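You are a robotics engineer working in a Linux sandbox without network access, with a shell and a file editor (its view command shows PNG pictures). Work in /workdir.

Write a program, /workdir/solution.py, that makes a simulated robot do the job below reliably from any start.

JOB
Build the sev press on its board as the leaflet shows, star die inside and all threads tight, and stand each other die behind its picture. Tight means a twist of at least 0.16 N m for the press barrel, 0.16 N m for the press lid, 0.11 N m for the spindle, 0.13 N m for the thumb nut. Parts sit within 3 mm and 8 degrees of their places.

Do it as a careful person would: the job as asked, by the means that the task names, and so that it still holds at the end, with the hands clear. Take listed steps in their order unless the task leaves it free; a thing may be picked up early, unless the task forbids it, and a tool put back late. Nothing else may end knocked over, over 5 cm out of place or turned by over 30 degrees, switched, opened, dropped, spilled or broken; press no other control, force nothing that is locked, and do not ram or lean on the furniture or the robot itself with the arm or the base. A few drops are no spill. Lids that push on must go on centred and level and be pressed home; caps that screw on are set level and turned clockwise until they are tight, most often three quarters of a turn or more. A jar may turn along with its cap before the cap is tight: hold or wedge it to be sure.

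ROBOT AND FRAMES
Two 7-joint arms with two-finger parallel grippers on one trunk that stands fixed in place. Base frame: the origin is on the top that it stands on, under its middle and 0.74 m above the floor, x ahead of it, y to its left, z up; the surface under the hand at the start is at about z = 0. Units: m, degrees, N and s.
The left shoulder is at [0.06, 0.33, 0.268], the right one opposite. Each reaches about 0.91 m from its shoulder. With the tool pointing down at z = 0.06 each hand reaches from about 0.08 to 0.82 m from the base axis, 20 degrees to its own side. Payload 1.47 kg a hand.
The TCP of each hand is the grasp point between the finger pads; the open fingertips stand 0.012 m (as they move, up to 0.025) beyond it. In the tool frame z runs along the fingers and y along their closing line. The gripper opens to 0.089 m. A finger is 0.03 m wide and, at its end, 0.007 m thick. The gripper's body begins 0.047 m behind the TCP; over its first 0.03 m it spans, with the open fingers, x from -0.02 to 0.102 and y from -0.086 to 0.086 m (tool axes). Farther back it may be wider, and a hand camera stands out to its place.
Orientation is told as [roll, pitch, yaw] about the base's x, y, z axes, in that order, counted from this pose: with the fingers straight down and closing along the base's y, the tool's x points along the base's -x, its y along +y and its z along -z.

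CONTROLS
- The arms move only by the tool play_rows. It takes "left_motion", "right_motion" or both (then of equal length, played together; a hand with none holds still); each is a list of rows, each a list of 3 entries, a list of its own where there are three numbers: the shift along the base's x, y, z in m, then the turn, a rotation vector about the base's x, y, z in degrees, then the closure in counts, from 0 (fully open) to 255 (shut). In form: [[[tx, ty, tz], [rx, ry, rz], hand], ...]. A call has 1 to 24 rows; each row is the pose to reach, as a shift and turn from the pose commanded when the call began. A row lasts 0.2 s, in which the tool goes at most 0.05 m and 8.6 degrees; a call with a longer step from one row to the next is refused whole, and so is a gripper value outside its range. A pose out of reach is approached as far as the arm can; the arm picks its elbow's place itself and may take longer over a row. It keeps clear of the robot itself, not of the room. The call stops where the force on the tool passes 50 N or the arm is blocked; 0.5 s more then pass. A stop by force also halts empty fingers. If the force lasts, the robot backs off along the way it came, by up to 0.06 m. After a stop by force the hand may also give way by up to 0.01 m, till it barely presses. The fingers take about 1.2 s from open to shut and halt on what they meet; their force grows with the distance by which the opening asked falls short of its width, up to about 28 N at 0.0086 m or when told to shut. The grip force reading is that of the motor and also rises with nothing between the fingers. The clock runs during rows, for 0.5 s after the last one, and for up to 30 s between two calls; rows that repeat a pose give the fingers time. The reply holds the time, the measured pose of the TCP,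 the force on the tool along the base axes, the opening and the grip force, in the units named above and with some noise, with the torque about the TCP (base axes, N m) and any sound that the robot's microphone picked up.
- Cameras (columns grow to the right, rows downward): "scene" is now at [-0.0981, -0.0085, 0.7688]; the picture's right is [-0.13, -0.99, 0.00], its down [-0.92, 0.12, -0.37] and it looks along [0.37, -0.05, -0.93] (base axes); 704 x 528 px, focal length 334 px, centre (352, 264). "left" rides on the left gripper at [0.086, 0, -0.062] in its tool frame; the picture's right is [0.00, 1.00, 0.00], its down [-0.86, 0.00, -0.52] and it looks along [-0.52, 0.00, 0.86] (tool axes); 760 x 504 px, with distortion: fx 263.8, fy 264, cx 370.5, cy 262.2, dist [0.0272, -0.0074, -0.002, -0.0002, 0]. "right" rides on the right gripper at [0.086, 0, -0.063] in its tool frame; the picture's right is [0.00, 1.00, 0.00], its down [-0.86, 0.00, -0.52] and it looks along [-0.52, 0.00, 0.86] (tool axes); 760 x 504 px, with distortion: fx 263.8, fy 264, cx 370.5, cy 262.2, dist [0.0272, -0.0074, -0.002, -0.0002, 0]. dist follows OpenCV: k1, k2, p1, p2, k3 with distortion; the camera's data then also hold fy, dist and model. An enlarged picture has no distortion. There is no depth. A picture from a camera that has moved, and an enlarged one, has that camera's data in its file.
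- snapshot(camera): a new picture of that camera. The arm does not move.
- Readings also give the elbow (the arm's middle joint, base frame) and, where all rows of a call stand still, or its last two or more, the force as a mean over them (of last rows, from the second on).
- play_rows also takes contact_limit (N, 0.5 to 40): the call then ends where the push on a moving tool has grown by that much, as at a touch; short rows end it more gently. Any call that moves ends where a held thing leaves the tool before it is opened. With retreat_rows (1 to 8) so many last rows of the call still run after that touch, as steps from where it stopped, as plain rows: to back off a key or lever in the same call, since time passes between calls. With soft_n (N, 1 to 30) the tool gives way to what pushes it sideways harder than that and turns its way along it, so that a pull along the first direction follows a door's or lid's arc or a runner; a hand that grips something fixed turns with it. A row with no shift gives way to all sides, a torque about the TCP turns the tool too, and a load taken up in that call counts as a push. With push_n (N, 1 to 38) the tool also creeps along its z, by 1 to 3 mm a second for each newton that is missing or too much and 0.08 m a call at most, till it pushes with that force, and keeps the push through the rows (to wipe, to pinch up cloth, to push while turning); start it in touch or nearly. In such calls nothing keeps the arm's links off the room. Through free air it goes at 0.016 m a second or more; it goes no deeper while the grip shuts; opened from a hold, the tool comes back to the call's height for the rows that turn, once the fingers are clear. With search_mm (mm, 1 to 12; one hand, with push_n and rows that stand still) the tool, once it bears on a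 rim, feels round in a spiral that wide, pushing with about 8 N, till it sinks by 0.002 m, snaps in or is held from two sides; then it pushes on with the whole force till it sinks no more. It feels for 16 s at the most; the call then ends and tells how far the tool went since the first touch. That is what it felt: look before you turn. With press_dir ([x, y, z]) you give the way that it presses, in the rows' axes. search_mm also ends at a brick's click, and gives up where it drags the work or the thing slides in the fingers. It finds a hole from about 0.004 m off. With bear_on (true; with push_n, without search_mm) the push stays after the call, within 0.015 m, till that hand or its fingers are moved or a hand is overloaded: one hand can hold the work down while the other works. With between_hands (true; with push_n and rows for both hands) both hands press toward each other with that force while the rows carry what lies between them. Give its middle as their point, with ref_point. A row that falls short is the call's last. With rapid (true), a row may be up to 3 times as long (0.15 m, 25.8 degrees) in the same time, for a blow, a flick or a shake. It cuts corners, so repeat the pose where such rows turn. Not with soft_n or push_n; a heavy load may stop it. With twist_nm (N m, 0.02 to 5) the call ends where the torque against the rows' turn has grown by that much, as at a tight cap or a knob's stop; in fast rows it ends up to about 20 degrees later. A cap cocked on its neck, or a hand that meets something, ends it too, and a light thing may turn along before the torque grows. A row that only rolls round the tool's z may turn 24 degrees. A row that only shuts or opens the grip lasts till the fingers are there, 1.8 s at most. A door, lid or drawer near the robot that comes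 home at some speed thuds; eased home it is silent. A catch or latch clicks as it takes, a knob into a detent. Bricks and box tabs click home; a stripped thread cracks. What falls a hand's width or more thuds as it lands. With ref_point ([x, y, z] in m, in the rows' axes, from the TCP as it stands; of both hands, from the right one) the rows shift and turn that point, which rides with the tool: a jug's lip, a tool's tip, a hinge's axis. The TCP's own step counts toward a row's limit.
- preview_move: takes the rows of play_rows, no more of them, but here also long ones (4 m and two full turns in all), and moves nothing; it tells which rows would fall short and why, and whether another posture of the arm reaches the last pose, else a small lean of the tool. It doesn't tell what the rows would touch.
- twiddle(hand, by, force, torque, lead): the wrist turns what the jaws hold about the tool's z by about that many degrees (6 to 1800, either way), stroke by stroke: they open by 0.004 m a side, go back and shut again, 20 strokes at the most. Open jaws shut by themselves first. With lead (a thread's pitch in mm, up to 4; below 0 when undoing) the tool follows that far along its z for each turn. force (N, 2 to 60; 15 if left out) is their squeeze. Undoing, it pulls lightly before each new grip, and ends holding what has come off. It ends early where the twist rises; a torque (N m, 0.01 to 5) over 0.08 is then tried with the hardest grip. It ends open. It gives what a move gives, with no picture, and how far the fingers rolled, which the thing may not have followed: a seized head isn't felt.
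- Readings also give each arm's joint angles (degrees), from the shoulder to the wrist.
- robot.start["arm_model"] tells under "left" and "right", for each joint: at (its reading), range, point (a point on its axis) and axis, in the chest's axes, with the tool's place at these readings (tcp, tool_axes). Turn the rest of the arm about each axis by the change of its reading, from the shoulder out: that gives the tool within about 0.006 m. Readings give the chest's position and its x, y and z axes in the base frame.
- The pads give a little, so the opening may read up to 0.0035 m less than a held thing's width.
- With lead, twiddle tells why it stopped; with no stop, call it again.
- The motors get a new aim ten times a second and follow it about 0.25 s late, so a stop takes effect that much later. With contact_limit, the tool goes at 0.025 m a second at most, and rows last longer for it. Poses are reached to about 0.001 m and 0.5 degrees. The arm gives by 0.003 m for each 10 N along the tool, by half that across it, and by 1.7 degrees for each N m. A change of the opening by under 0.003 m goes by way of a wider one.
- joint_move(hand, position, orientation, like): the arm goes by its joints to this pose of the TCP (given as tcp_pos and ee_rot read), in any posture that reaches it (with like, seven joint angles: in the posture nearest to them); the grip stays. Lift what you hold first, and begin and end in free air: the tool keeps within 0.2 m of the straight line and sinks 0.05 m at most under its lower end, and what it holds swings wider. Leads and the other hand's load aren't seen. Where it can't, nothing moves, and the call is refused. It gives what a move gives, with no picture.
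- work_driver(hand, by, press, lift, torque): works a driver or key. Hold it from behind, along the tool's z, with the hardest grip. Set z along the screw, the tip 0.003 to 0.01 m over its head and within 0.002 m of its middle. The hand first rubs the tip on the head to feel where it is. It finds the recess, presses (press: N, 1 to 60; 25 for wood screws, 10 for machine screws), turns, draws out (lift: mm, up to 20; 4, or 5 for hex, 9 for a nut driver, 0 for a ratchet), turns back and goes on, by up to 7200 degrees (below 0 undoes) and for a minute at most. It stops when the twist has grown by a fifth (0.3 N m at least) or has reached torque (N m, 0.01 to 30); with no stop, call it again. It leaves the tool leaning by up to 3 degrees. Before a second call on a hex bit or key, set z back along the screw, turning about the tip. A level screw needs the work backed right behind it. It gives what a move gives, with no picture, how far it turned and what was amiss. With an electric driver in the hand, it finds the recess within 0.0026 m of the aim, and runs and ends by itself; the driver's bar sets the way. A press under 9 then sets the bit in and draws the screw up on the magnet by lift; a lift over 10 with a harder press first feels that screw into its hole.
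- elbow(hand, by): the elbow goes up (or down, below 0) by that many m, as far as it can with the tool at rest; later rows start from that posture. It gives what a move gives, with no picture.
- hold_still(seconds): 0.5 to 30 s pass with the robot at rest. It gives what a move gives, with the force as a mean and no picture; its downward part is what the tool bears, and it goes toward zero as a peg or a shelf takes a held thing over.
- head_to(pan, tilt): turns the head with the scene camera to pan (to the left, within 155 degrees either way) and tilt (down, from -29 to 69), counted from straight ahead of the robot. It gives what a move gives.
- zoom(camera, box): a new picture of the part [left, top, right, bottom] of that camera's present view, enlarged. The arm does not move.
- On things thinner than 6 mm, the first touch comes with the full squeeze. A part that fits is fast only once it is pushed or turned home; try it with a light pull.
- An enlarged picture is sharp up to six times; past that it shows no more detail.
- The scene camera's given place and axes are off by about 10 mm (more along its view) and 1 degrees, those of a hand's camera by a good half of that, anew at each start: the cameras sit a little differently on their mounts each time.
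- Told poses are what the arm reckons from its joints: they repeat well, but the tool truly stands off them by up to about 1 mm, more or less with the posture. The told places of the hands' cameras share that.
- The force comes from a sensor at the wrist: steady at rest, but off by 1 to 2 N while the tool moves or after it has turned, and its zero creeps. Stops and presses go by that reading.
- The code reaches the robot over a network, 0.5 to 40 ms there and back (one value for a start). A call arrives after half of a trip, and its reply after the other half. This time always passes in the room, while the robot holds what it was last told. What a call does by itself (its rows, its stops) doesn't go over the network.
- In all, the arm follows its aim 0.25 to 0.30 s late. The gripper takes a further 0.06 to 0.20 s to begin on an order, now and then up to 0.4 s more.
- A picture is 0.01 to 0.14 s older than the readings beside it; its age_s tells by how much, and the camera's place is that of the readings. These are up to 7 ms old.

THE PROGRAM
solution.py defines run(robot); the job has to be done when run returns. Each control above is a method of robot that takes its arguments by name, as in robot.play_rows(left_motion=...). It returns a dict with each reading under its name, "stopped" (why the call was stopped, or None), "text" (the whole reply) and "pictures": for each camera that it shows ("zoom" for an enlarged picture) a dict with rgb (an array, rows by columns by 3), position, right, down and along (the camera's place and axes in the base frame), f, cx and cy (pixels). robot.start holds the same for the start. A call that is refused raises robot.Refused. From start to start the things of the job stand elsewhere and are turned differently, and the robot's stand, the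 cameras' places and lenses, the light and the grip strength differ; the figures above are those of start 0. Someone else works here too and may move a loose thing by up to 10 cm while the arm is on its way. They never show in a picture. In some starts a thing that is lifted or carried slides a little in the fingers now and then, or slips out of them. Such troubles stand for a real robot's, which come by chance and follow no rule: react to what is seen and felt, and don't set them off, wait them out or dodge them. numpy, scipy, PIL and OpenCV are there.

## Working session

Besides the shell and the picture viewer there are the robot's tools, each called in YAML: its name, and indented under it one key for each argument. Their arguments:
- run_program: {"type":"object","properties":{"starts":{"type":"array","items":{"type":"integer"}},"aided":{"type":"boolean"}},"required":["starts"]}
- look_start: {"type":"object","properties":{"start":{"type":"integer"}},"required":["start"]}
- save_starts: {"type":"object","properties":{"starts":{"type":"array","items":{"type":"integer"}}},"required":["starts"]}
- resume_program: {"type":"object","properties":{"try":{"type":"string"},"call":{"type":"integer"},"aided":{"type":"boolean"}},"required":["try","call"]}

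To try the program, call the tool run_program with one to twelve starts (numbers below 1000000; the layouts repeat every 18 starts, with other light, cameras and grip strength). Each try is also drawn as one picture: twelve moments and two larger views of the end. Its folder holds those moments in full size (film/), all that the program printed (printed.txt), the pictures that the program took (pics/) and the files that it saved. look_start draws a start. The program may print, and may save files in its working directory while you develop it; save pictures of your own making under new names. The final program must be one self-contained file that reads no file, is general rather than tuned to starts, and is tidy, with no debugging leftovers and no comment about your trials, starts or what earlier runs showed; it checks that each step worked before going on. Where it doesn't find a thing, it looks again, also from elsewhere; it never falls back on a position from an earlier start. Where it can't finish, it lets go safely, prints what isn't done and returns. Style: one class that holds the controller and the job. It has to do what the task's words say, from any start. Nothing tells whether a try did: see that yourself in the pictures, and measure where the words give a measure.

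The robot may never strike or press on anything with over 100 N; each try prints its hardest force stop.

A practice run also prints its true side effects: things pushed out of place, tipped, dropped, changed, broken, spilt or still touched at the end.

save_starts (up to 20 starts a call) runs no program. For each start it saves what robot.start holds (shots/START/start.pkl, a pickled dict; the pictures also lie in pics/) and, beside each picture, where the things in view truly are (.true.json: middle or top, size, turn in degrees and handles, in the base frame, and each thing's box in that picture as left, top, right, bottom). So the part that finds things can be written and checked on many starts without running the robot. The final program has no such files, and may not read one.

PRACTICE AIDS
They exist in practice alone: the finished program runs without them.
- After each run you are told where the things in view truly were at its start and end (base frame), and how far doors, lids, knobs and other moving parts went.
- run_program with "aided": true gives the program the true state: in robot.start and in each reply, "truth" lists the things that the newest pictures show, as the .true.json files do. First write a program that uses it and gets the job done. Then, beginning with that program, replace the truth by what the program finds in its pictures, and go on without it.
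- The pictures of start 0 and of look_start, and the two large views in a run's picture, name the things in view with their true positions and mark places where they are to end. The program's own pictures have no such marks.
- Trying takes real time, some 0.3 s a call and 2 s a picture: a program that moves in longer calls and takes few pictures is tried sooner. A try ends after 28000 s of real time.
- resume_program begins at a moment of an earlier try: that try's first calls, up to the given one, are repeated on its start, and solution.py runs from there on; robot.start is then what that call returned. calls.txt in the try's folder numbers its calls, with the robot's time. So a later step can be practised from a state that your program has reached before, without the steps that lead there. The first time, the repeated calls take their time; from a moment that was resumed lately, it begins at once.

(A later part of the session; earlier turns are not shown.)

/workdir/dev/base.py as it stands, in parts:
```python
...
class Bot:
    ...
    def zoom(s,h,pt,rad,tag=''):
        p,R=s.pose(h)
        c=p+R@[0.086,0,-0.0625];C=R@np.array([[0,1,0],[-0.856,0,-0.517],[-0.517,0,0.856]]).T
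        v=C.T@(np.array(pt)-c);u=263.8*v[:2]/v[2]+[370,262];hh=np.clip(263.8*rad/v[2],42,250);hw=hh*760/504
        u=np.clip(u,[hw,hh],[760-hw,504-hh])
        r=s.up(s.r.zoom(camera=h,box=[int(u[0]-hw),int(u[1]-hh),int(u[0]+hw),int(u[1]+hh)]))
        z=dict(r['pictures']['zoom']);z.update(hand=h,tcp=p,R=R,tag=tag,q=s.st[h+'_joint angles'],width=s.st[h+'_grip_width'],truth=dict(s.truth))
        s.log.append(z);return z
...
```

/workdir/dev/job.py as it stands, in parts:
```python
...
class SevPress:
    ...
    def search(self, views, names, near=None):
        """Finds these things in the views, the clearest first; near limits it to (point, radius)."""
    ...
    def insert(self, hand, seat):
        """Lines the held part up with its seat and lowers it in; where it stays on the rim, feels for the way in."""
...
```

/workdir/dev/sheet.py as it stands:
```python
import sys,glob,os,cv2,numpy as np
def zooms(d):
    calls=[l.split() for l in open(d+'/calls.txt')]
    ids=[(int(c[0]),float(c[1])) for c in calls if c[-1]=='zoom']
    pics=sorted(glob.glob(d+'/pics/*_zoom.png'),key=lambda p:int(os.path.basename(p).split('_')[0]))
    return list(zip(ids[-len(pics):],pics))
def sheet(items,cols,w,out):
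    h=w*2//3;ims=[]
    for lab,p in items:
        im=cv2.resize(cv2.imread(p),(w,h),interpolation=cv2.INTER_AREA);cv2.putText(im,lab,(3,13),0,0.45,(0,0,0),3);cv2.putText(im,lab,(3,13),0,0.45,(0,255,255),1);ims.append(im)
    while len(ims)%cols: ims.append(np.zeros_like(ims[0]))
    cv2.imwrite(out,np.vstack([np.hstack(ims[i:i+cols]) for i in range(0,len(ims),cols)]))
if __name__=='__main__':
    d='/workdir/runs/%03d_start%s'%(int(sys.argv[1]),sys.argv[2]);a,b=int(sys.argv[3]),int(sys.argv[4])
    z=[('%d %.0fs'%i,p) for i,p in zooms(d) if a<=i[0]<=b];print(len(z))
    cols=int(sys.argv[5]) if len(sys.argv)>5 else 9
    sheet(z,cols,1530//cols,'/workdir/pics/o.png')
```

run_program:
  starts: [102,103,104,105,106,107,108,109,110,111,112,113]

```text
start 102: the program ran to its end; ended at 995 s after 482 calls; force stops 0; side effects: none; picture: runs/045_start102/film.png
truly, at the start (base frame, m): press board middle [0.339, -0.027, 0.012], turned -89.0 degrees; die ring middle [0.188, -0.083, 0.01], turned -88.0 degrees; fine die middle [0.432, -0.258, 0.029], turned -89.0 degrees; coarse die middle [0.312, -0.259, 0.029], turned -89.0 degrees; ribbon die middle [0.492, -0.258, 0.029], turned -89.0 degrees; three hole die middle [0.372, -0.259, 0.029], turned -89.0 degrees; star die middle [0.328, -0.359, 0.026], turned -105.0 degrees; piston middle [0.485, -0.097, 0.037], turned -37.0 degrees; cross handle middle [0.391, 0.195, 0.008], turned -112.0 degrees; press barrel middle [0.483, 0.143, 0.048], turned -7.0 degrees; press lid middle [0.159, 0.197, 0.014], turned 123.0 degrees; spindle middle [0.406, -0.38, 0.062], turned -105.0 degrees; thumb nut middle [0.273, 0.392, 0.01], turned -100.0 degrees; die holder middle [0.402, -0.259, 0.009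], turned -89.0 degrees; parts holder middle [0.367, -0.37, 0.02], turned -105.0 degrees; sev press leaflet middle [0.658, -0.026, 0.133], turned -93.0 degrees
truly, at the end (base frame, m): press board middle [0.339, -0.029, 0.012], turned -89.0 degrees; die ring middle [0.337, 0.036, 0.026], turned -32.0 degrees; fine die middle [0.379, -0.053, 0.035], turned -88.0 degrees; coarse die middle [0.38, -0.12, 0.036], turned -89.0 degrees; ribbon die middle [0.323, -0.054, 0.036], turned -89.0 degrees; three hole die middle [0.323, -0.121, 0.036], turned -89.0 degrees; piston middle [0.337, 0.036, 0.059], turned -7.0 degrees; cross handle middle [0.338, 0.036, 0.183], turned 92.0 degrees; press barrel middle [0.337, 0.036, 0.07], turned 16.0 degrees; press lid middle [0.337, 0.036, 0.12], turned -171.0 degrees; spindle middle [0.337, 0.036, 0.147], turned 3.0 degrees; thumb nut middle [0.337, 0.036, 0.196], turned 170.0 degrees; parts holder middle [0.367, -0.37, 0.02], turned -105.0 degrees; die holder middle [0.402, -0.259, 0.009], turned -89.0 degrees
The press barrel is tight at 0.24 N m.
The press lid is tight at 0.25 N m.
The spindle is tight at 0.18 N m.
The thumb nut is tight at 0.20 N m.
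The press is built and the dies stand in their slots.

start 103: the program ran to its end; ended at 1076 s after 524 calls; force stops 0; side effects: none; picture: runs/045_start103/film.png
truly, at the start (base frame, m): press board middle [0.299, -0.092, 0.012], turned -95.0 degrees; die ring middle [0.152, 0.213, 0.01], turned -25.0 degrees; fine die middle [0.324, -0.297, 0.029], turned -93.0 degrees; coarse die middle [0.204, -0.29, 0.029], turned -93.0 degrees; ribbon die middle [0.384, -0.301, 0.029], turned -93.0 degrees; three hole die middle [0.264, -0.294, 0.029], turned -93.0 degrees; star die middle [0.308, -0.429, 0.026], turned -82.0 degrees; piston middle [0.307, 0.245, 0.037], turned 142.0 degrees; cross handle middle [0.584, 0.229, 0.008], turned 155.0 degrees; press barrel middle [0.451, -0.093, 0.048], turned 123.0 degrees; press lid middle [0.275, 0.13, 0.014], turned 136.0 degrees; spindle middle [0.387, -0.417, 0.062], turned -82.0 degrees; thumb nut middle [0.466, 0.024, 0.01], turned 22.0 degrees; sev press leaflet middle [0.617, -0.112, 0.133], turned -95.0 degrees; parts holder middle [0.347, -0.423, 0.02], turned -82.0 degrees; die holder middle [0.294, -0.296, 0.009], turned -93.0 degrees
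truly, at the end (base frame, m): press board middle [0.299, -0.092, 0.012], turned -95.0 degrees; die ring middle [0.305, -0.028, 0.026], turned -37.0 degrees; fine die middle [0.337, -0.121, 0.036], turned -95.0 degrees; coarse die middle [0.331, -0.187, 0.035], turned -95.0 degrees; ribbon die middle [0.28, -0.116, 0.036], turned -95.0 degrees; three hole die middle [0.274, -0.183, 0.035], turned -95.0 degrees; piston middle [0.304, -0.028, 0.059], turned 106.0 degrees; cross handle middle [0.305, -0.027, 0.182], turned 86.0 degrees; press barrel middle [0.305, -0.028, 0.07], turned -162.0 degrees; press lid middle [0.305, -0.028, 0.12], turned -157.0 degrees; spindle middle [0.305, -0.028, 0.147], turned 85.0 degrees; thumb nut middle [0.305, -0.028, 0.196], turned -148.0 degrees; parts holder middle [0.347, -0.423, 0.02], turned -82.0 degrees; die holder middle [0.294, -0.296, 0.009], turned -93.0 degrees
Setback: the coarse die slipped out of the fingers.
The press barrel is tight at 0.27 N m.
The press lid is tight at 0.25 N m.
The spindle is tight at 0.19 N m.
The thumb nut is tight at 0.19 N m.
The press is built and the dies stand in their slots.

start 104: the program ran to its end; ended at 1106 s after 550 calls; force stops 0; side effects: none; picture: runs/045_start104/film.png
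truly, at the start (base frame, m): press board middle [0.323, -0.063, 0.012], turned 8.0 degrees; die ring middle [0.406, 0.126, 0.01], turned -8.0 degrees; fine die middle [0.277, -0.206, 0.029], turned -93.0 degrees; coarse die middle [0.157, -0.199, 0.029], turned -93.0 degrees; ribbon die middle [0.337, -0.21, 0.029], turned -93.0 degrees; three hole die middle [0.217, -0.203, 0.029], turned -93.0 degrees; star die middle [0.366, -0.371, 0.026], turned -79.0 degrees; piston middle [0.176, 0.165, 0.037], turned -43.0 degrees; cross handle middle [0.28, 0.109, 0.008], turned 89.0 degrees; press barrel middle [0.281, 0.386, 0.048], turned -96.0 degrees; press lid middle [0.396, 0.247, 0.014], turned -158.0 degrees; spindle middle [0.444, -0.355, 0.062], turned -79.0 degrees; thumb nut middle [0.485, 0.11, 0.01], turned 135.0 degrees; parts holder middle [0.405, -0.363, 0.02], turned -79.0 degrees; die holder middle [0.247, -0.205, 0.009], turned -93.0 degrees; sev press leaflet middle [0.652, -0.098, 0.133], turned -91.0 degrees
truly, at the end (base frame, m): press board middle [0.323, -0.063, 0.012], turned 9.0 degrees; die ring middle [0.259, -0.072, 0.026], turned -54.0 degrees; fine die middle [0.342, -0.019, 0.036], turned 8.0 degrees; coarse die middle [0.408, -0.009, 0.036], turned 9.0 degrees; ribbon die middle [0.351, -0.076, 0.035], turned -171.0 degrees; three hole die middle [0.417, -0.066, 0.035], turned 9.0 degrees; star die middle [0.259, -0.071, 0.021], turned 65.0 degrees; cross handle middle [0.26, -0.072, 0.182], turned 8.0 degrees; press barrel middle [0.259, -0.072, 0.07], turned -89.0 degrees; press lid middle [0.259, -0.072, 0.12], turned -140.0 degrees; spindle middle [0.259, -0.072, 0.147], turned 10.0 degrees; thumb nut middle [0.259, -0.072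, 0.196], turned 128.0 degrees; parts holder middle [0.405, -0.363, 0.02], turned -79.0 degrees; die holder middle [0.242, -0.207, 0.009], turned -93.0 degrees
Setback: the star die slipped out of the fingers.
Setback: the star die slipped out of the fingers.
The press barrel is tight at 0.24 N m.
The press lid is tight at 0.24 N m.
The spindle is tight at 0.17 N m.
The thumb nut is tight at 0.18 N m.
The ribbon die doesn't show in its place any more.
The press is built and the dies stand in their slots.

start 105: the program ran to its end; ended at 965 s after 460 calls; force stops 0; side effects: none; picture: runs/045_start105/film.png
truly, at the start (base frame, m): press board middle [0.328, 0.104, 0.012], turned -91.0 degrees; die ring middle [0.367, 0.528, 0.01], turned -133.0 degrees; fine die middle [0.32, -0.097, 0.029], turned -75.0 degrees; coarse die middle [0.204, -0.128, 0.029], turned -75.0 degrees; ribbon die middle [0.378, -0.082, 0.029], turned -75.0 degrees; three hole die middle [0.262, -0.113, 0.029], turned -75.0 degrees; star die middle [0.334, -0.281, 0.026], turned -86.0 degrees; piston middle [0.454, 0.213, 0.037], turned -16.0 degrees; cross handle middle [0.495, 0.436, 0.008], turned -169.0 degrees; press barrel middle [0.266, 0.323, 0.048], turned 93.0 degrees; press lid middle [0.388, 0.308, 0.014], turned -172.0 degrees; spindle middle [0.414, -0.276, 0.062], turned -86.0 degrees; thumb nut middle [0.181, 0.173, 0.01], turned 11.0 degrees; die holder middle [0.291, -0.105, 0.009], turned -75.0 degrees; parts holder middle [0.374, -0.278, 0.02], turned -86.0 degrees; sev press leaflet middle [0.653, 0.112, 0.133], turned -85.0 degrees
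truly, at the end (base frame, m): press board middle [0.328, 0.104, 0.012], turned -91.0 degrees; die ring middle [0.329, 0.169, 0.026], turned 146.0 degrees; fine die middle [0.368, 0.079, 0.036], turned -91.0 degrees; coarse die middle [0.367, 0.012, 0.036], turned -91.0 degrees; ribbon die middle [0.311, 0.079, 0.036], turned -91.0 degrees; three hole die middle [0.31, 0.013, 0.036], turned -91.0 degrees; piston middle [0.329, 0.169, 0.059], turned -22.0 degrees; cross handle middle [0.329, 0.169, 0.182], turned 87.0 degrees; press barrel middle [0.329, 0.169, 0.07], turned 72.0 degrees; press lid middle [0.329, 0.169, 0.12], turned -132.0 degrees; spindle middle [0.329, 0.169, 0.147], turned -2.0 degrees; thumb nut middle [0.329, 0.169, 0.196], turned 23.0 degrees; parts holder middle [0.374, -0.278, 0.02], turned -86.0 degrees
The press barrel is tight at 0.30 N m.
The press lid is tight at 0.25 N m.
The spindle is tight at 0.20 N m.
The thumb nut is tight at 0.20 N m.
The press is built and the dies stand in their slots.

start 106: the program ran to its end; ended at 1057 s after 534 calls; force stops 0; side effects: none; picture: runs/045_start106/film.png
truly, at the start (base frame, m): press board middle [0.326, -0.118, 0.012], turned -79.0 degrees; die ring middle [0.316, 0.297, 0.01], turned -145.0 degrees; fine die middle [0.393, -0.339, 0.029], turned -81.0 degrees; coarse die middle [0.275, -0.359, 0.029], turned -81.0 degrees; ribbon die middle [0.452, -0.329, 0.029], turned -81.0 degrees; three hole die middle [0.334, -0.349, 0.029], turned -81.0 degrees; star die middle [0.232, -0.48, 0.026], turned -100.0 degrees; piston middle [0.307, 0.171, 0.037], turned -3.0 degrees; cross handle middle [0.472, 0.075, 0.008], turned -74.0 degrees; press barrel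 middle [0.155, 0.192, 0.048], turned -82.0 degrees; press lid middle [0.158, 0.072, 0.014], turned 159.0 degrees; spindle middle [0.311, -0.494, 0.062], turned -100.0 degrees; thumb nut middle [0.326, 0.082, 0.01], turned -68.0 degrees; parts holder middle [0.271, -0.487, 0.02], turned -100.0 degrees; die holder middle [0.364, -0.344, 0.009], turned -81.0 degrees; sev press leaflet middle [0.617, -0.226, 0.133], turned -83.0 degrees
truly, at the end (base frame, m): press board middle [0.325, -0.118, 0.012], turned -80.0 degrees; die ring middle [0.314, -0.054, 0.026], turned 158.0 degrees; fine die middle [0.369, -0.135, 0.036], turned -80.0 degrees; coarse die middle [0.381, -0.201, 0.036], turned -80.0 degrees; ribbon die middle [0.313, -0.145, 0.036], turned -80.0 degrees; three hole die middle [0.325, -0.211, 0.036], turned -80.0 degrees; piston middle [0.314, -0.053, 0.059], turned -2.0 degrees; cross handle middle [0.314, -0.053, 0.182], turned -81.0 degrees; press barrel middle [0.314, -0.054, 0.07], turned -17.0 degrees; press lid middle [0.314, -0.054, 0.12], turned 180.0 degrees; spindle middle [0.314, -0.054, 0.147], turned 8.0 degrees; thumb nut middle [0.314, -0.054, 0.196], turned -43.0 degrees; parts holder middle [0.271, -0.487, 0.02], turned -100.0 degrees; die holder middle [0.363, -0.344, 0.009], turned -81.0 degrees; header post middle [0.363, 0.79, 0.099], turned -90.0 degrees; header post middle [0.413, 0.79, 0.099], turned -90.0 degrees
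Setback: the coarse die slipped out of the fingers.
The press barrel is tight at 0.24 N m.
The press lid is tight at 0.23 N m.
The spindle is tight at 0.20 N m.
The thumb nut is tight at 0.21 N m.
The press is built and the dies stand in their slots.

start 107: the program ran to its end; ended at 1057 s after 490 calls; force stops 0; side effects: none; picture: runs/045_start107/film.png
truly, at the start (base frame, m): press board middle [0.236, 0.018, 0.012], turned -93.0 degrees; die ring middle [0.002, 0.126, 0.01], turned -170.0 degrees; fine die middle [0.306, -0.186, 0.029], turned -84.0 degrees; coarse die middle [0.186, -0.197, 0.029], turned -84.0 degrees; ribbon die middle [0.366, -0.18, 0.029], turned -84.0 degrees; three hole die middle [0.246, -0.192, 0.029], turned -84.0 degrees; star die middle [0.322, -0.34, 0.026], turned -77.0 degrees; piston middle [0.354, -0.02, 0.037], turned -68.0 degrees; cross handle middle [0.376, 0.156, 0.008], turned -45.0 degrees; press barrel middle [0.365, 0.361, 0.048], turned 110.0 degrees; press lid middle [0.174, 0.251, 0.014], turned 12.0 degrees; spindle middle [0.4, -0.322, 0.062], turned -77.0 degrees; thumb nut middle [0.235, 0.346, 0.01], turned 113.0 degrees; sev press leaflet middle [0.571, -0.01, 0.133], turned -90.0 degrees; die holder middle [0.276, -0.189, 0.009], turned -84.0 degrees; parts holder middle [0.361, -0.331, 0.02], turned -77.0 degrees
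truly, at the end (base frame, m): press board middle [0.235, 0.021, 0.012], turned -92.0 degrees; die ring middle [0.237, 0.086, 0.026], turned -34.0 degrees; fine die middle [0.273, -0.005, 0.036], turned -92.0 degrees; coarse die middle [0.271, -0.072, 0.035], turned -92.0 degrees; ribbon die middle [0.217, -0.003, 0.036], turned -91.0 degrees; three hole die middle [0.214, -0.07, 0.036], turned -92.0 degrees; piston middle [0.237, 0.086, 0.059], turned -59.0 degrees; cross handle middle [0.237, 0.086, 0.182], turned -92.0 degrees; press barrel middle [0.237, 0.086, 0.07], turned 106.0 degrees; press lid middle [0.237, 0.086, 0.12], turned 10.0 degrees; spindle middle [0.237, 0.086, 0.147], turned -2.0 degrees; thumb nut middle [0.237, 0.086, 0.196], turned 149.0 degrees; parts holder middle [0.361, -0.331, 0.02], turned -77.0 degrees; die holder middle [0.276, -0.189, 0.009], turned -84.0 degrees
The press barrel is tight at 0.26 N m.
The press lid is tight at 0.23 N m.
The spindle is tight at 0.18 N m.
The thumb nut is tight at 0.15 N m.
The press is built and the dies stand in their slots.

start 108: the program ran to its end; ended at 1057 s after 497 calls; force stops 0; side effects: none; picture: runs/045_start108/film.png
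truly, at the start (base frame, m): press board middle [0.193, -0.096, 0.012], turned -89.0 degrees; die ring middle [0.334, 0.004, 0.01], turned -114.0 degrees; fine die middle [0.301, -0.311, 0.029], turned -90.0 degrees; coarse die middle [0.181, -0.31, 0.029], turned -90.0 degrees; ribbon die middle [0.361, -0.311, 0.029], turned -90.0 degrees; three hole die middle [0.241, -0.31, 0.029], turned -90.0 degrees; star die middle [0.261, -0.462, 0.026], turned -81.0 degrees; piston middle [0.417, 0.103, 0.037], turned 88.0 degrees; cross handle middle [0.134, 0.084, 0.008], turned 19.0 degrees; press barrel middle [0.285, 0.353, 0.048], turned 51.0 degrees; press lid middle [0.037, 0.183, 0.014], turned 149.0 degrees; spindle middle [0.34, -0.449, 0.062], turned -81.0 degrees; thumb nut middle [0.258, 0.127, 0.01], turned -106.0 degrees; sev press leaflet middle [0.524, -0.154, 0.133], turned -93.0 degrees; parts holder middle [0.301, -0.455, 0.02], turned -81.0 degrees; die holder middle [0.271, -0.31, 0.009], turned -90.0 degrees
truly, at the end (base frame, m): press board middle [0.193, -0.096, 0.012], turned -89.0 degrees; die ring middle [0.192, -0.031, 0.026], turned -151.0 degrees; fine die middle [0.234, -0.12, 0.036], turned -89.0 degrees; coarse die middle [0.234, -0.187, 0.036], turned -88.0 degrees; ribbon die middle [0.177, -0.121, 0.035], turned -89.0 degrees; three hole die middle [0.178, -0.188, 0.036], turned -89.0 degrees; piston middle [0.192, -0.031, 0.059], turned 97.0 degrees; cross handle middle [0.192, -0.03, 0.182], turned 90.0 degrees; press barrel middle [0.192, -0.031, 0.07], turned 65.0 degrees; press lid middle [0.192, -0.031, 0.119], turned -109.0 degrees; spindle middle [0.192, -0.031, 0.146], turned 90.0 degrees; thumb nut middle [0.192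, -0.031, 0.196], turned 32.0 degrees; parts holder middle [0.301, -0.455, 0.02], turned -81.0 degrees; die holder middle [0.301, -0.306, 0.009], turned -90.0 degrees; sev press leaflet middle [0.524, -0.154, 0.133], turned -93.0 degrees
Setback: the star die slipped out of the fingers.
Setback: the star die slipped out of the fingers.
The press barrel is tight at 0.30 N m.
The press lid is tight at 0.27 N m.
The spindle is tight at 0.21 N m.
The thumb nut is tight at 0.17 N m.
The press is built and the dies stand in their slots.

start 109: the program ran to its end; ended at 1032 s after 480 calls; force stops 0; side effects: none; picture: runs/045_start109/film.png
truly, at the start (base frame, m): press board middle [0.297, 0.061, 0.012], turned -95.0 degrees; die ring middle [0.325, 0.349, 0.01], turned -49.0 degrees; fine die middle [0.346, -0.154, 0.029], turned -101.0 degrees; coarse die middle [0.228, -0.131, 0.029], turned -101.0 degrees; ribbon die middle [0.405, -0.165, 0.029], turned -101.0 degrees; three hole die middle [0.287, -0.142, 0.029], turned -101.0 degrees; star die middle [0.289, -0.321, 0.026], turned -67.0 degrees; piston middle [0.301, 0.254, 0.037], turned -69.0 degrees; cross handle middle [0.462, 0.169, 0.008], turned 51.0 degrees; press barrel middle [0.143, 0.224, 0.048], turned -127.0 degrees; press lid middle [0.289, 0.523, 0.014], turned -83.0 degrees; spindle middle [0.363, -0.29, 0.062], turned -67.0 degrees; thumb nut middle [0.507, 0.418, 0.01], turned -147.0 degrees; sev press leaflet middle [0.641, 0.106, 0.133], turned -93.0 degrees; die holder middle [0.316, -0.148, 0.009], turned -101.0 degrees; parts holder middle [0.326, -0.305, 0.02], turned -67.0 degrees
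truly, at the end (base frame, m): press board middle [0.298, 0.059, 0.012], turned -95.0 degrees; die ring middle [0.304, 0.124, 0.026], turned -37.0 degrees; fine die middle [0.336, 0.031, 0.036], turned -95.0 degrees; coarse die middle [0.331, -0.036, 0.035], turned -95.0 degrees; ribbon die middle [0.279, 0.035, 0.036], turned -95.0 degrees; three hole die middle [0.274, -0.031, 0.036], turned -95.0 degrees; piston middle [0.303, 0.123, 0.059], turned -73.0 degrees; cross handle middle [0.304, 0.123, 0.182], turned -100.0 degrees; press barrel middle [0.304, 0.124, 0.07], turned -54.0 degrees; press lid middle [0.304, 0.124, 0.12], turned -82.0 degrees; spindle middle [0.304, 0.124, 0.147], turned -9.0 degrees; thumb nut middle [0.304, 0.124, 0.196], turned -73.0 degrees; parts holder middle [0.326, -0.305, 0.02], turned -67.0 degrees
The press barrel is tight at 0.24 N m.
The press lid is tight at 0.25 N m.
The spindle is tight at 0.19 N m.
The thumb nut is tight at 0.19 N m.
The press is built and the dies stand in their slots.

start 110: the program ran to its end; ended at 1234 s after 578 calls; force stops 0; side effects: none; picture: runs/045_start110/film.png
truly, at the start (base frame, m): press board middle [0.311, 0.012, 0.012], turned -112.0 degrees; die ring middle [0.298, 0.338, 0.01], turned -17.0 degrees; fine die middle [0.34, -0.215, 0.029], turned -66.0 degrees; coarse die middle [0.231, -0.264, 0.029], turned -66.0 degrees; ribbon die middle [0.395, -0.19, 0.029], turned -66.0 degrees; three hole die middle [0.286, -0.24, 0.029], turned -66.0 degrees; star die middle [0.26, -0.363, 0.026], turned -94.0 degrees; piston middle [0.147, 0.216, 0.037], turned 174.0 degrees; cross handle middle [0.324, 0.195, 0.008], turned 3.0 degrees; press barrel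 middle [0.487, 0.343, 0.048], turned 177.0 degrees; press lid middle [0.497, 0.04, 0.014], turned 83.0 degrees; spindle middle [0.34, -0.368, 0.062], turned -94.0 degrees; thumb nut middle [0.257, 0.253, 0.01], turned 160.0 degrees; die holder middle [0.313, -0.227, 0.009], turned -66.0 degrees; sev press leaflet middle [0.658, 0.003, 0.133], turned -94.0 degrees; parts holder middle [0.3, -0.366, 0.02], turned -94.0 degrees
truly, at the end (base frame, m): press board middle [0.309, 0.014, 0.012], turned -113.0 degrees; die ring middle [0.334, 0.074, 0.026], turned -55.0 degrees; fine die middle [0.336, -0.024, 0.036], turned -112.0 degrees; coarse die middle [0.311, -0.086, 0.036], turned -111.0 degrees; ribbon die middle [0.284, -0.003, 0.036], turned 68.0 degrees; three hole die middle [0.259, -0.065, 0.035], turned -112.0 degrees; cross handle middle [0.335, 0.074, 0.182], turned -112.0 degrees; press barrel middle [0.334, 0.074, 0.07], turned 180.0 degrees; press lid middle [0.334, 0.074, 0.12], turned 145.0 degrees; spindle middle [0.334, 0.074, 0.147], turned 70.0 degrees; thumb nut middle [0.334, 0.074, 0.196], turned -4.0 degrees; parts holder middle [0.3, -0.366, 0.02], turned -94.0 degrees; die holder middle [0.312, -0.227, 0.009], turned -65.0 degrees
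Setback: the ribbon die slipped out of the fingers.
Setback: the right arm fell short.
Setback: the star die slipped out of the fingers.
Setback: the star die slipped out of the fingers.
The press barrel is tight at 0.28 N m.
The press lid is tight at 0.24 N m.
The spindle is tight at 0.19 N m.
The thumb nut is tight at 0.19 N m.
The press is built and the dies stand in their slots.

start 111: the program ran to its end; ended at 1046 s after 482 calls; force stops 0; side effects: none; picture: runs/045_start111/film.png
truly, at the start (base frame, m): press board middle [0.349, -0.127, 0.012], turned -94.0 degrees; die ring middle [0.484, 0.241, 0.01], turned 98.0 degrees; fine die middle [0.302, -0.324, 0.029], turned -85.0 degrees; coarse die middle [0.182, -0.334, 0.029], turned -85.0 degrees; ribbon die middle [0.362, -0.318, 0.029], turned -85.0 degrees; three hole die middle [0.242, -0.329, 0.029], turned -85.0 degrees; star die middle [0.178, -0.474, 0.026], turned -82.0 degrees; piston middle [0.232, -0.103, 0.037], turned 9.0 degrees; cross handle middle [0.356, 0.159, 0.008], turned -88.0 degrees; press barrel middle [0.133, 0.091, 0.048], turned 77.0 degrees; press lid middle [0.225, 0.246, 0.014], turned 118.0 degrees; spindle middle [0.258, -0.463, 0.062], turned -82.0 degrees; thumb nut middle [0.253, 0.107, 0.01], turned -166.0 degrees; sev press leaflet middle [0.551, -0.12, 0.133], turned -94.0 degrees; parts holder middle [0.218, -0.468, 0.02], turned -82.0 degrees; die holder middle [0.272, -0.326, 0.009], turned -85.0 degrees
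truly, at the end (base frame, m): press board middle [0.341, -0.128, 0.012], turned -94.0 degrees; die ring middle [0.346, -0.063, 0.026], turned 84.0 degrees; fine die middle [0.379, -0.156, 0.036], turned 86.0 degrees; coarse die middle [0.375, -0.222, 0.036], turned -94.0 degrees; ribbon die middle [0.322, -0.152, 0.035], turned 87.0 degrees; three hole die middle [0.318, -0.219, 0.035], turned 86.0 degrees; piston middle [0.346, -0.063, 0.059], turned -5.0 degrees; cross handle middle [0.346, -0.063, 0.182], turned -92.0 degrees; press barrel middle [0.346, -0.063, 0.07], turned 121.0 degrees; press lid middle [0.346, -0.063, 0.12], turned 175.0 degrees; spindle middle [0.346, -0.063, 0.147], turned 87.0 degrees; thumb nut middle [0.346, -0.063, 0.196], turned -152.0 degrees; parts holder middle [0.218, -0.468, 0.02], turned -82.0 degrees; die holder middle [0.302, -0.327, 0.009], turned -85.0 degrees
The press barrel is tight at 0.27 N m.
The press lid is tight at 0.27 N m.
The spindle is tight at 0.18 N m.
The thumb nut is tight at 0.15 N m.
The press is built and the dies stand in their slots.

start 112: the program ran to its end; ended at 1016 s after 474 calls; force stops 0; side effects: none; picture: runs/045_start112/film.png
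truly, at the start (base frame, m): press board middle [0.306, 0.065, 0.012], turned -97.0 degrees; die ring middle [0.448, 0.078, 0.01], turned -179.0 degrees; fine die middle [0.417, -0.139, 0.029], turned -97.0 degrees; coarse die middle [0.298, -0.125, 0.029], turned -97.0 degrees; ribbon die middle [0.477, -0.147, 0.029], turned -97.0 degrees; three hole die middle [0.358, -0.132, 0.029], turned -97.0 degrees; star die middle [0.294, -0.277, 0.026], turned -95.0 degrees; piston middle [0.371, 0.518, 0.037], turned -129.0 degrees; cross handle middle [0.422, 0.245, 0.008], turned 8.0 degrees; press barrel middle [0.268, 0.34, 0.048], turned 169.0 degrees; press lid middle [0.359, 0.343, 0.014], turned 128.0 degrees; spindle middle [0.373, -0.283, 0.062], turned -95.0 degrees; thumb nut middle [0.204, 0.335, 0.01], turned -54.0 degrees; die holder middle [0.388, -0.136, 0.009], turned -97.0 degrees; parts holder middle [0.333, -0.28, 0.02], turned -95.0 degrees; sev press leaflet middle [0.639, 0.177, 0.133], turned -94.0 degrees
truly, at the end (base frame, m): press board middle [0.306, 0.065, 0.012], turned -97.0 degrees; die ring middle [0.313, 0.129, 0.026], turned -159.0 degrees; fine die middle [0.343, 0.035, 0.036], turned -96.0 degrees; coarse die middle [0.334, -0.031, 0.036], turned -96.0 degrees; ribbon die middle [0.285, 0.042, 0.036], turned -96.0 degrees; three hole die middle [0.278, -0.025, 0.036], turned -96.0 degrees; piston middle [0.314, 0.13, 0.059], turned 165.0 degrees; cross handle middle [0.313, 0.129, 0.182], turned -99.0 degrees; press barrel middle [0.313, 0.129, 0.07], turned 118.0 degrees; press lid middle [0.313, 0.129, 0.12], turned -118.0 degrees; spindle middle [0.313, 0.129, 0.147], turned -9.0 degrees; thumb nut middle [0.313, 0.129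, 0.196], turned -60.0 degrees; parts holder middle [0.333, -0.28, 0.02], turned -94.0 degrees
The press barrel is tight at 0.27 N m.
The press lid is tight at 0.27 N m.
The spindle is tight at 0.20 N m.
Setback: the right arm fell short.
The thumb nut is tight at 0.20 N m.
The press is built and the dies stand in their slots.

start 113: the program ran to its end; ended at 1130 s after 563 calls; force stops 0; side effects: none; picture: runs/045_start113/film.png
truly, at the start (base frame, m): press board middle [0.365, -0.197, 0.012], turned -96.0 degrees; die ring middle [0.137, 0.146, 0.01], turned -53.0 degrees; fine die middle [0.383, -0.429, 0.029], turned -77.0 degrees; coarse die middle [0.266, -0.456, 0.029], turned -77.0 degrees; ribbon die middle [0.442, -0.416, 0.029], turned -77.0 degrees; three hole die middle [0.325, -0.443, 0.029], turned -77.0 degrees; star die middle [0.436, -0.569, 0.026], turned -91.0 degrees; piston middle [0.233, -0.121, 0.037], turned -57.0 degrees; cross handle middle [0.464, 0.046, 0.008], turned 161.0 degrees; press barrel middle [0.097, 0.016, 0.048], turned -48.0 degrees; press lid middle [0.322, 0.153, 0.014], turned 74.0 degrees; spindle middle [0.516, -0.57, 0.062], turned -91.0 degrees; thumb nut middle [0.22, -0.014, 0.01], turned 161.0 degrees; die holder middle [0.354, -0.436, 0.009], turned -77.0 degrees; parts holder middle [0.476, -0.57, 0.02], turned -91.0 degrees; sev press leaflet middle [0.647, -0.267, 0.133], turned -96.0 degrees
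truly, at the end (base frame, m): press board middle [0.365, -0.197, 0.012], turned -96.0 degrees; die ring middle [0.372, -0.132, 0.026], turned -39.0 degrees; fine die middle [0.403, -0.226, 0.035], turned 84.0 degrees; coarse die middle [0.396, -0.293, 0.036], turned 84.0 degrees; ribbon die middle [0.346, -0.22, 0.036], turned 84.0 degrees; three hole die middle [0.339, -0.287, 0.036], turned 84.0 degrees; star die middle [0.372, -0.133, 0.021], turned 84.0 degrees; piston middle [0.372, -0.132, 0.059], turned -62.0 degrees; cross handle middle [0.372, -0.133, 0.182], turned 87.0 degrees; press barrel middle [0.372, -0.132, 0.07], turned 25.0 degrees; press lid middle [0.372, -0.132, 0.12], turned 106.0 degrees; spindle middle [0.372, -0.132, 0.147], turned -5.0 degrees; thumb nut middle [0.372, -0.132, 0.196], turned -157.0 degrees; die holder middle [0.354, -0.436, 0.009], turned -77.0 degrees; parts holder middle [0.476, -0.57, 0.02], turned -90.0 degrees; organic garam masala box middle [0.218, 0.7, 0.055], turned -92.0 degrees
Setback: the die ring slipped out of the fingers.
Setback: the star die doesn't sit in its place.
The press barrel is tight at 0.26 N m.
The press lid is tight at 0.27 N m.
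The spindle is tight at 0.18 N m.
The thumb nut is tight at 0.18 N m.
The press is built and the dies stand in their slots.
```

```bash
cd /workdir
python3 - <<'E'
import re,glob
for f in sorted(glob.glob('runs/0[2-4]*/out.txt')):
    L=open(f).read().split('\n')
    for i,l in enumerate(L):
        if '> tighten' in l and 'thumb nut' in l:
            s=[];j=i+1
            while j<len(L) and L[j].lstrip().startswith('#') and 'play_' in L[j]:
                m=re.search(r'Tz(\S+) w(\S+)/(\S+)',L[j]);s.append((float(m[1]),m[2],m[3]));j+=1
            z=float(re.search(r'Tz(\S+)',[x for x in L[:i] if 'Tz' in x][-1])[1])
            if s: print(f[5:16],'w',s[0][1],'g',s[0][2],' '.join('%d'%round(100*(x[0]-z)) for x in s[:-2]))
E
```

```text
027_start15 w 24.8 g 23.6 0 8 6 8 10 12 13 13 12 14 15 14 14
027_start9/ w 24.9 g 27.0 0 9 9 11 12 14 13 15 15 14 14 16 14
028_start18 w 24.7 g 27.6 0 8 9 9 11 14 12 15 15 16 14 12 19
028_start21 w 24.8 g 22.2 -1 7 7 12 16 12 12 18
028_start24 w 24.8 g 21.9 1 8 6 7 8 10 11 9 11 14 14 16 12 15 15 17 19
028_start26 w 24.9 g 27.8 0 7 8 10 13 14 8 7 6 8 8 5 4 7 9 14
028_start28 w 24.9 g 28.0 0 7 9 12 14 13 14 14 13 11 11 10 10
028_start31 w 24.8 g 27.7 -1 7 9 8 11 12 14 12 14 14 15 12 19
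028_start34 w 25.0 g 27.7 -2 10 14 14 11 12 13 12 10 9 9 7
028_start35 w 24.7 g 24.0 1 9 11 12 15 14 18
033_start57 w 24.8 g 28.3 0 8 9 12 15 15 16 14 14 16 18
033_start64 w 24.9 g 28.0 -2 11 13 17 9 14 13 10 15 16 17 20
033_start65 w 24.8 g 25.9 -1 5 8 8 10 11 10 9 9 10 8 12 13 13 14 14 16 20
042_start66 w 24.8 g 24.3 0 6 8 8 10 8 11 14 13 12 10 11 10 11 11 11 10 8 6 7 7 4 4 7 9 12 15 14 15 16 17 19
042_start69 w 24.7 g 28.1 1 10 15 17 14 16 21
042_start72 w 24.8 g 20.8 0 7 8 9 10 14 13 14 11 12 14 16 15 16 16 13 16 19
042_start73 w 24.8 g 22.1 -1 10 12 14 14 14 13 14 15 18
042_start75 w 24.8 g 27.8 -1 6 7 11 12 9 12 11 13 16 17 14 15 13 14 14 10 12 21
042_start76 w 24.8 g 24.9 0 7 8 9 11 13 14 14 15 12 15 16 18
042_start77 w 24.8 g 27.7 0 10 12 14 13 14 15 18
043_start78 w 24.9 g 27.7 0 7 8 10 12 16 15 21
043_start79 w 24.8 g 28.1 2 10 13 13 14 16 17 19
043_start80 w 24.9 g 27.6 0 6 7 8 8 8 9 11 10 9 9 8 7 5 6 8 9 10 13 15 15 14 11 14 14 17 19
043_start81 w 24.8 g 27.9 0 6 11 14 12 13 14 15 16 18
043_start83 w 24.8 g 27.8 0 6 10 10 15 15 16 17 23
043_start84 w 24.9 g 27.6 -4 9 16 18
043_start86 w 24.8 g 27.8 0 6 7 8 7 9 13 13 13 15 18
043_start89 w 24.8 g 25.5 4 6 6 10 12 13 14 13 14 14 15 15 10 18
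```

```bash
cd /workdir; python3 - <<'E'
import sys;sys.path.insert(0,'dev')
from sheet import *
items=[]
for k in (107,111,109,104):
    z=zooms('runs/045_start%d'%k)
    items+=[('%d #%d'%(k,i[0]),p) for i,p in (z[-9:-5] if k!=104 else z[-4:])]
sheet(items,4,330,'pics/o.png')
E
for k in 107 111; do tail -n 45 runs/045_start$k/calls.txt | awk '{printf "%s:%s ",$1,substr($4,1,4)}'; echo; done
```

```text
446:play 447:play 448:twid 449:play 450:zoom 451:zoom 452:play 453:twid 454:play 455:zoom 456:zoom 457:play 458:twid 459:play 460:zoom 461:zoom 462:play 463:play 464:play 465:play 466:play 467:play 468:play 469:play 470:play 471:play 472:play 473:play 474:play 475:play 476:play 477:play 478:play 479:zoom 480:zoom 481:play 482:play 483:prev 484:play 485:join 486:zoom 487:zoom 488:zoom 489:zoom 490:zoom 
438:play 439:zoom 440:zoom 441:play 442:twid 443:play 444:zoom 445:zoom 446:play 447:twid 448:play 449:zoom 450:zoom 451:play 452:play 453:play 454:play 455:play 456:play 457:play 458:play 459:play 460:play 461:play 462:play 463:play 464:play 465:play 466:play 467:play 468:play 469:play 470:play 471:zoom 472:zoom 473:play 474:play 475:prev 476:play 477:join 478:zoom 479:zoom 480:zoom 481:zoom 482:zoom 
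```

View /workdir/pics/o.png

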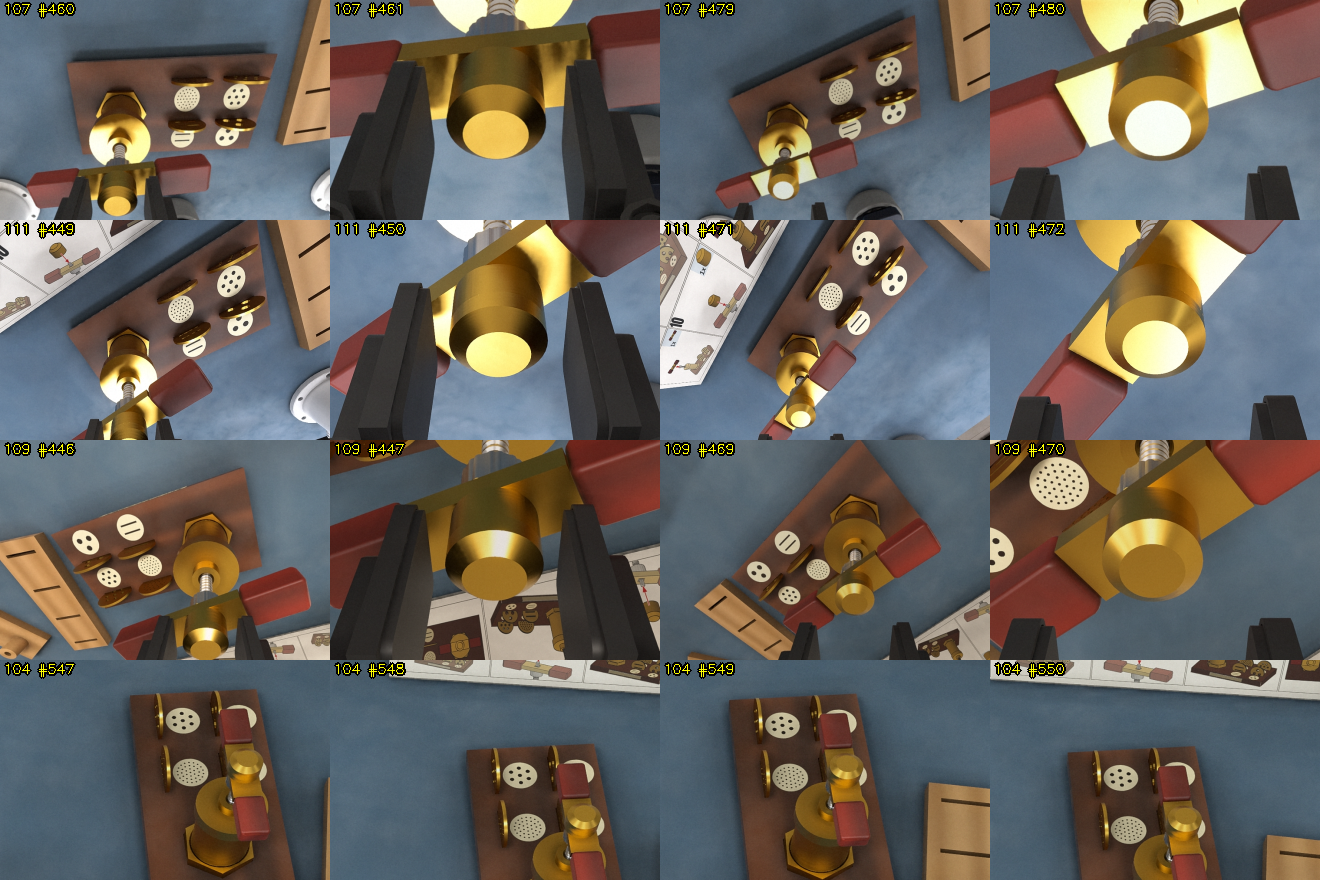

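```bash
cd /workdir; cat > solution.py <<'E'
import numpy as np
def run(robot):
    s=robot.start
    h=min(('left','right'),key=lambda h:s[h+'_tcp_pos'][2])
    def show(r,tag):
        z=robot.zoom(camera=h,box=[100,60,660,440])
        t={x['name']:x for x in z.get('truth',[])}
        print(tag,'yaw',r[h+'_ee_rot'][2],'T',r[h+'_ft_torque'],z[h+'_ft_torque'][2],'F',r[h+'_contact_force'],'w%.1f'%(1000*r[h+'_grip_width']),[t[n]['yaw'] if n in t else None for n in('thumb nut','spindle','press lid','press board')])
    show(s,'start')
    show(robot.play_rows(**{h+'_motion':[[[0,0,0],[0,0,0],255]]*2}),'shut')
    for i in range(44):
        r=robot.play_rows(**{h+'_motion':[[[0,0,0],[0,0,-1.5],255]]*3})
        if i%2 or i<6: show(r,i)
    show(robot.play_rows(**{h+'_motion':[[[0,0,0],[0,0,0],150]]*2}),'open')
E
```

```text
(no output)
```

resume_program:
  try: "045_start111"
  call: 451
  aided: true

```text
start 111: the program crashed; ended at 1013 s after 1 calls; force stops 0; side effects: none; picture: runs/046_start111/film.png
truly, at the start (base frame, m): press board middle [0.349, -0.127, 0.012], turned -94.0 degrees; die ring middle [0.484, 0.241, 0.01], turned 98.0 degrees; fine die middle [0.302, -0.324, 0.029], turned -85.0 degrees; coarse die middle [0.182, -0.334, 0.029], turned -85.0 degrees; ribbon die middle [0.362, -0.318, 0.029], turned -85.0 degrees; three hole die middle [0.242, -0.329, 0.029], turned -85.0 degrees; star die middle [0.178, -0.474, 0.026], turned -82.0 degrees; piston middle [0.232, -0.103, 0.037], turned 9.0 degrees; cross handle middle [0.356, 0.159, 0.008], turned -88.0 degrees; press barrel middle [0.133, 0.091, 0.048], turned 77.0 degrees; press lid middle [0.225, 0.246, 0.014], turned 118.0 degrees; spindle middle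 [0.258, -0.463, 0.062], turned -82.0 degrees; thumb nut middle [0.253, 0.107, 0.01], turned -166.0 degrees; sev press leaflet middle [0.551, -0.12, 0.133], turned -94.0 degrees; parts holder middle [0.218, -0.468, 0.02], turned -82.0 degrees; die holder middle [0.272, -0.326, 0.009], turned -85.0 degrees
truly, at the end (base frame, m): press board middle [0.341, -0.128, 0.012], turned -94.0 degrees; die ring middle [0.346, -0.064, 0.026], turned 87.0 degrees; fine die middle [0.379, -0.156, 0.036], turned 86.0 degrees; coarse die middle [0.375, -0.222, 0.036], turned -94.0 degrees; ribbon die middle [0.322, -0.152, 0.035], turned 87.0 degrees; three hole die middle [0.318, -0.219, 0.035], turned 86.0 degrees; piston middle [0.345, -0.063, 0.059], turned -1.0 degrees; cross handle middle [0.346, -0.063, 0.183], turned -83.0 degrees; press barrel middle [0.346, -0.064, 0.07], turned 124.0 degrees; press lid middle [0.346, -0.064, 0.12], turned 179.0 degrees; spindle middle [0.346, -0.064, 0.147], turned 96.0 degrees; thumb nut middle [0.346, -0.064, 0.197], turned -138.0 degrees; sev press leaflet middle [0.551, -0.12, 0.133], turned -94.0 degrees; die holder middle [0.302, -0.327, 0.009], turned -85.0 degrees
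Traceback (most recent call last):
  File "solution.py", line 9, in run
    show(s,'start')
    ~~~~^^^^^^^^^^^
  File "solution.py", line 8, in show
    print(tag,'yaw',r[h+'_ee_rot'][2],'T',r[h+'_ft_torque'],z[h+'_ft_torque'][2],'F',r[h+'_contact_force'],'w%.1f'%(1000*r[h+'_grip_width']),[t[n]['yaw'] if n in t else None for n in('thumb nut','spindle','press lid','press board')])
                                                            ~^^^^^^^^^^^^^^^^
KeyError: 'right_ft_torque'
```

```bash
cd /workdir; sed -i "s/z\[h+'_ft_torque'\]\[2\],//; s/for n in('thumb nut','spindle','press lid','press board')/for n in('thumb nut','cross handle','spindle','press lid','press barrel','die ring','press board')/" solution.py
```

```text
(no output)
```

resume_program:
  try: "045_start111"
  call: 451
  aided: true

```text
start 111: the program ran to its end; ended at 1071 s after 74 calls; force stops 0; side effects: none; picture: runs/047_start111/film.png
truly, at the start (base frame, m): press board middle [0.349, -0.127, 0.012], turned -94.0 degrees; die ring middle [0.484, 0.241, 0.01], turned 98.0 degrees; fine die middle [0.302, -0.324, 0.029], turned -85.0 degrees; coarse die middle [0.182, -0.334, 0.029], turned -85.0 degrees; ribbon die middle [0.362, -0.318, 0.029], turned -85.0 degrees; three hole die middle [0.242, -0.329, 0.029], turned -85.0 degrees; star die middle [0.178, -0.474, 0.026], turned -82.0 degrees; piston middle [0.232, -0.103, 0.037], turned 9.0 degrees; cross handle middle [0.356, 0.159, 0.008], turned -88.0 degrees; press barrel middle [0.133, 0.091, 0.048], turned 77.0 degrees; press lid middle [0.225, 0.246, 0.014], turned 118.0 degrees; spindle middle [0.258, -0.463, 0.062], turned -82.0 degrees; thumb nut middle [0.253, 0.107, 0.01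], turned -166.0 degrees; sev press leaflet middle [0.551, -0.12, 0.133], turned -94.0 degrees; parts holder middle [0.218, -0.468, 0.02], turned -82.0 degrees; die holder middle [0.272, -0.326, 0.009], turned -85.0 degrees
truly, at the end (base frame, m): press board middle [0.341, -0.128, 0.012], turned -94.0 degrees; die ring middle [0.346, -0.063, 0.026], turned 84.0 degrees; fine die middle [0.379, -0.156, 0.036], turned 86.0 degrees; coarse die middle [0.375, -0.223, 0.036], turned -94.0 degrees; ribbon die middle [0.322, -0.152, 0.035], turned 87.0 degrees; three hole die middle [0.318, -0.219, 0.035], turned 86.0 degrees; cross handle middle [0.346, -0.063, 0.182], turned -94.0 degrees; press barrel middle [0.346, -0.063, 0.07], turned 120.0 degrees; press lid middle [0.346, -0.063, 0.12], turned 174.0 degrees; spindle middle [0.346, -0.063, 0.146], turned 85.0 degrees; thumb nut middle [0.346, -0.063, 0.196], turned -157.0 degrees; sev press leaflet middle [0.551, -0.12, 0.133], turned -94.0 degrees; die holder middle [0.302, -0.327, 0.009], turned -85.0 degrees; header post middle [0.363, 0.79, 0.099], turned -90.0 degrees
176.0, 121.0, 84.0, -94.0]
3 yaw 142.0 T [0.01, -0.01, 0.13] F [0.5, 0.3, -0.1] w24.9 [-143.0, -87.0, 92.0, 175.0, 121.0, 84.0, -94.0]
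4 yaw 140.6 T [0.01, 0.0, 0.11] F [0.1, 0.0, 0.3] w24.9 [-143.0, -87.0, 92.0, 175.0, 121.0, 84.0, -94.0]
5 yaw 139.3 T [-0.02, 0.04, 0.11] F [0.3, 0.1, 0.3] w24.9 [-143.0, -87.0, 92.0, 175.0, 121.0, 84.0, -94.0]
7 yaw 136.3 T [-0.04, 0.03, 0.15] F [-0.1, 0.3, 0.5] w24.9 [-144.0, -87.0, 92.0, 175.0, 121.0, 84.0, -94.0]
9 yaw 133.1 T [-0.04, 0.01, 0.12] F [0.3, 0.3, 0.5] w24.9 [-146.0, -89.0, 90.0, 175.0, 121.0, 84.0, -94.0]
11 yaw 130.1 T [-0.01, 0.02, 0.13] F [0.3, 0.3, 0.6] w24.9 [-149.0, -91.0, 88.0, 175.0, 121.0, 84.0, -94.0]
13 yaw 127.1 T [-0.02, 0.02, 0.16] F [0.3, 0.2, 0.6] w24.9 [-151.0, -92.0, 86.0, 175.0, 121.0, 84.0, -94.0]
15 yaw 124.0 T [-0.06, -0.02, 0.11] F [0.5, 0.3, 0.7] w24.9 [-152.0, -92.0, 86.0, 175.0, 121.0, 84.0, -94.0]
17 yaw 121.1 T [-0.08, 0.04, 0.14] F [0.4, 0.6, 0.6] w24.9 [-152.0, -92.0, 86.0, 175.0, 120.0, 84.0, -94.0]
19 yaw 118.1 T [-0.06, 0.04, 0.14] F [0.5, 0.4, 0.6] w24.9 [-152.0, -92.0, 86.0, 175.0, 120.0, 84.0, -94.0]
21 yaw 115.2 T [0.01, 0.03, 0.09] F [0.5, -0.2, 0.8] w24.9 [-153.0, -92.0, 86.0, 175.0, 121.0, 84.0, -94.0]
23 yaw 112.1 T [-0.03, 0.06, 0.07] F [0.4, 0.2, 0.7] w24.9 [-153.0, -92.0, 86.0, 175.0, 121.0, 84.0, -94.0]
25 yaw 109.1 T [-0.04, 0.1, 0.06] F [0.8, 0.4, 1.0] w24.9 [-153.0, -92.0, 86.0, 175.0, 121.0, 84.0, -94.0]
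27 yaw 106.1 T [-0.05, 0.09, 0.09] F [0.7, 0.4, 0.8] w24.9 [-153.0, -92.0, 86.0, 175.0, 121.0, 84.0, -94.0]
29 yaw 103.2 T [-0.01, 0.09, 0.08] F [0.7, 0.2, 1.0] w24.9 [-153.0, -92.0, 86.0, 175.0, 120.0, 84.0, -94.0]
31 yaw 100.2 T [-0.09, 0.1, 0.1] F [0.7, 1.1, 1.1] w24.9 [-154.0, -92.0, 86.0, 175.0, 120.0, 84.0, -94.0]
33 yaw 97.1 T [-0.08, 0.09, 0.08] F [0.9, 0.6, 1.5] w24.9 [-154.0, -92.0, 86.0, 175.0, 120.0, 84.0, -94.0]
35 yaw 94.1 T [-0.11, 0.12, 0.13] F [1.1, 0.5, 1.4] w24.9 [-154.0, -93.0, 86.0, 175.0, 120.0, 84.0, -94.0]
37 yaw 91.2 T [-0.09, 0.03, 0.12] F [0.9, 0.4, 1.0] w24.9 [-155.0, -93.0, 86.0, 175.0, 120.0, 84.0, -94.0]
39 yaw 88.4 T [-0.08, 0.08, 0.16] F [0.9, 0.8, 1.5] w24.9 [-155.0, -93.0, 86.0, 175.0, 120.0, 84.0, -94.0]
41 yaw 85.3 T [-0.11, 0.15, 0.12] F [1.3, 0.7, 1.6] w24.9 [-156.0, -93.0, 86.0, 175.0, 120.0, 84.0, -94.0]
43 yaw 82.3 T [-0.15, 0.14, 0.18] F [1.4, 0.8, 1.6] w24.9 [-157.0, -94.0, 85.0, 174.0, 120.0, 84.0, -94.0]
open yaw 81.8 T [-0.11, 0.18, -0.03] F [1.1, 0.6, 1.8] w36.9 [-157.0, -94.0, 85.0, 174.0, 120.0, 84.0, -94.0]
```

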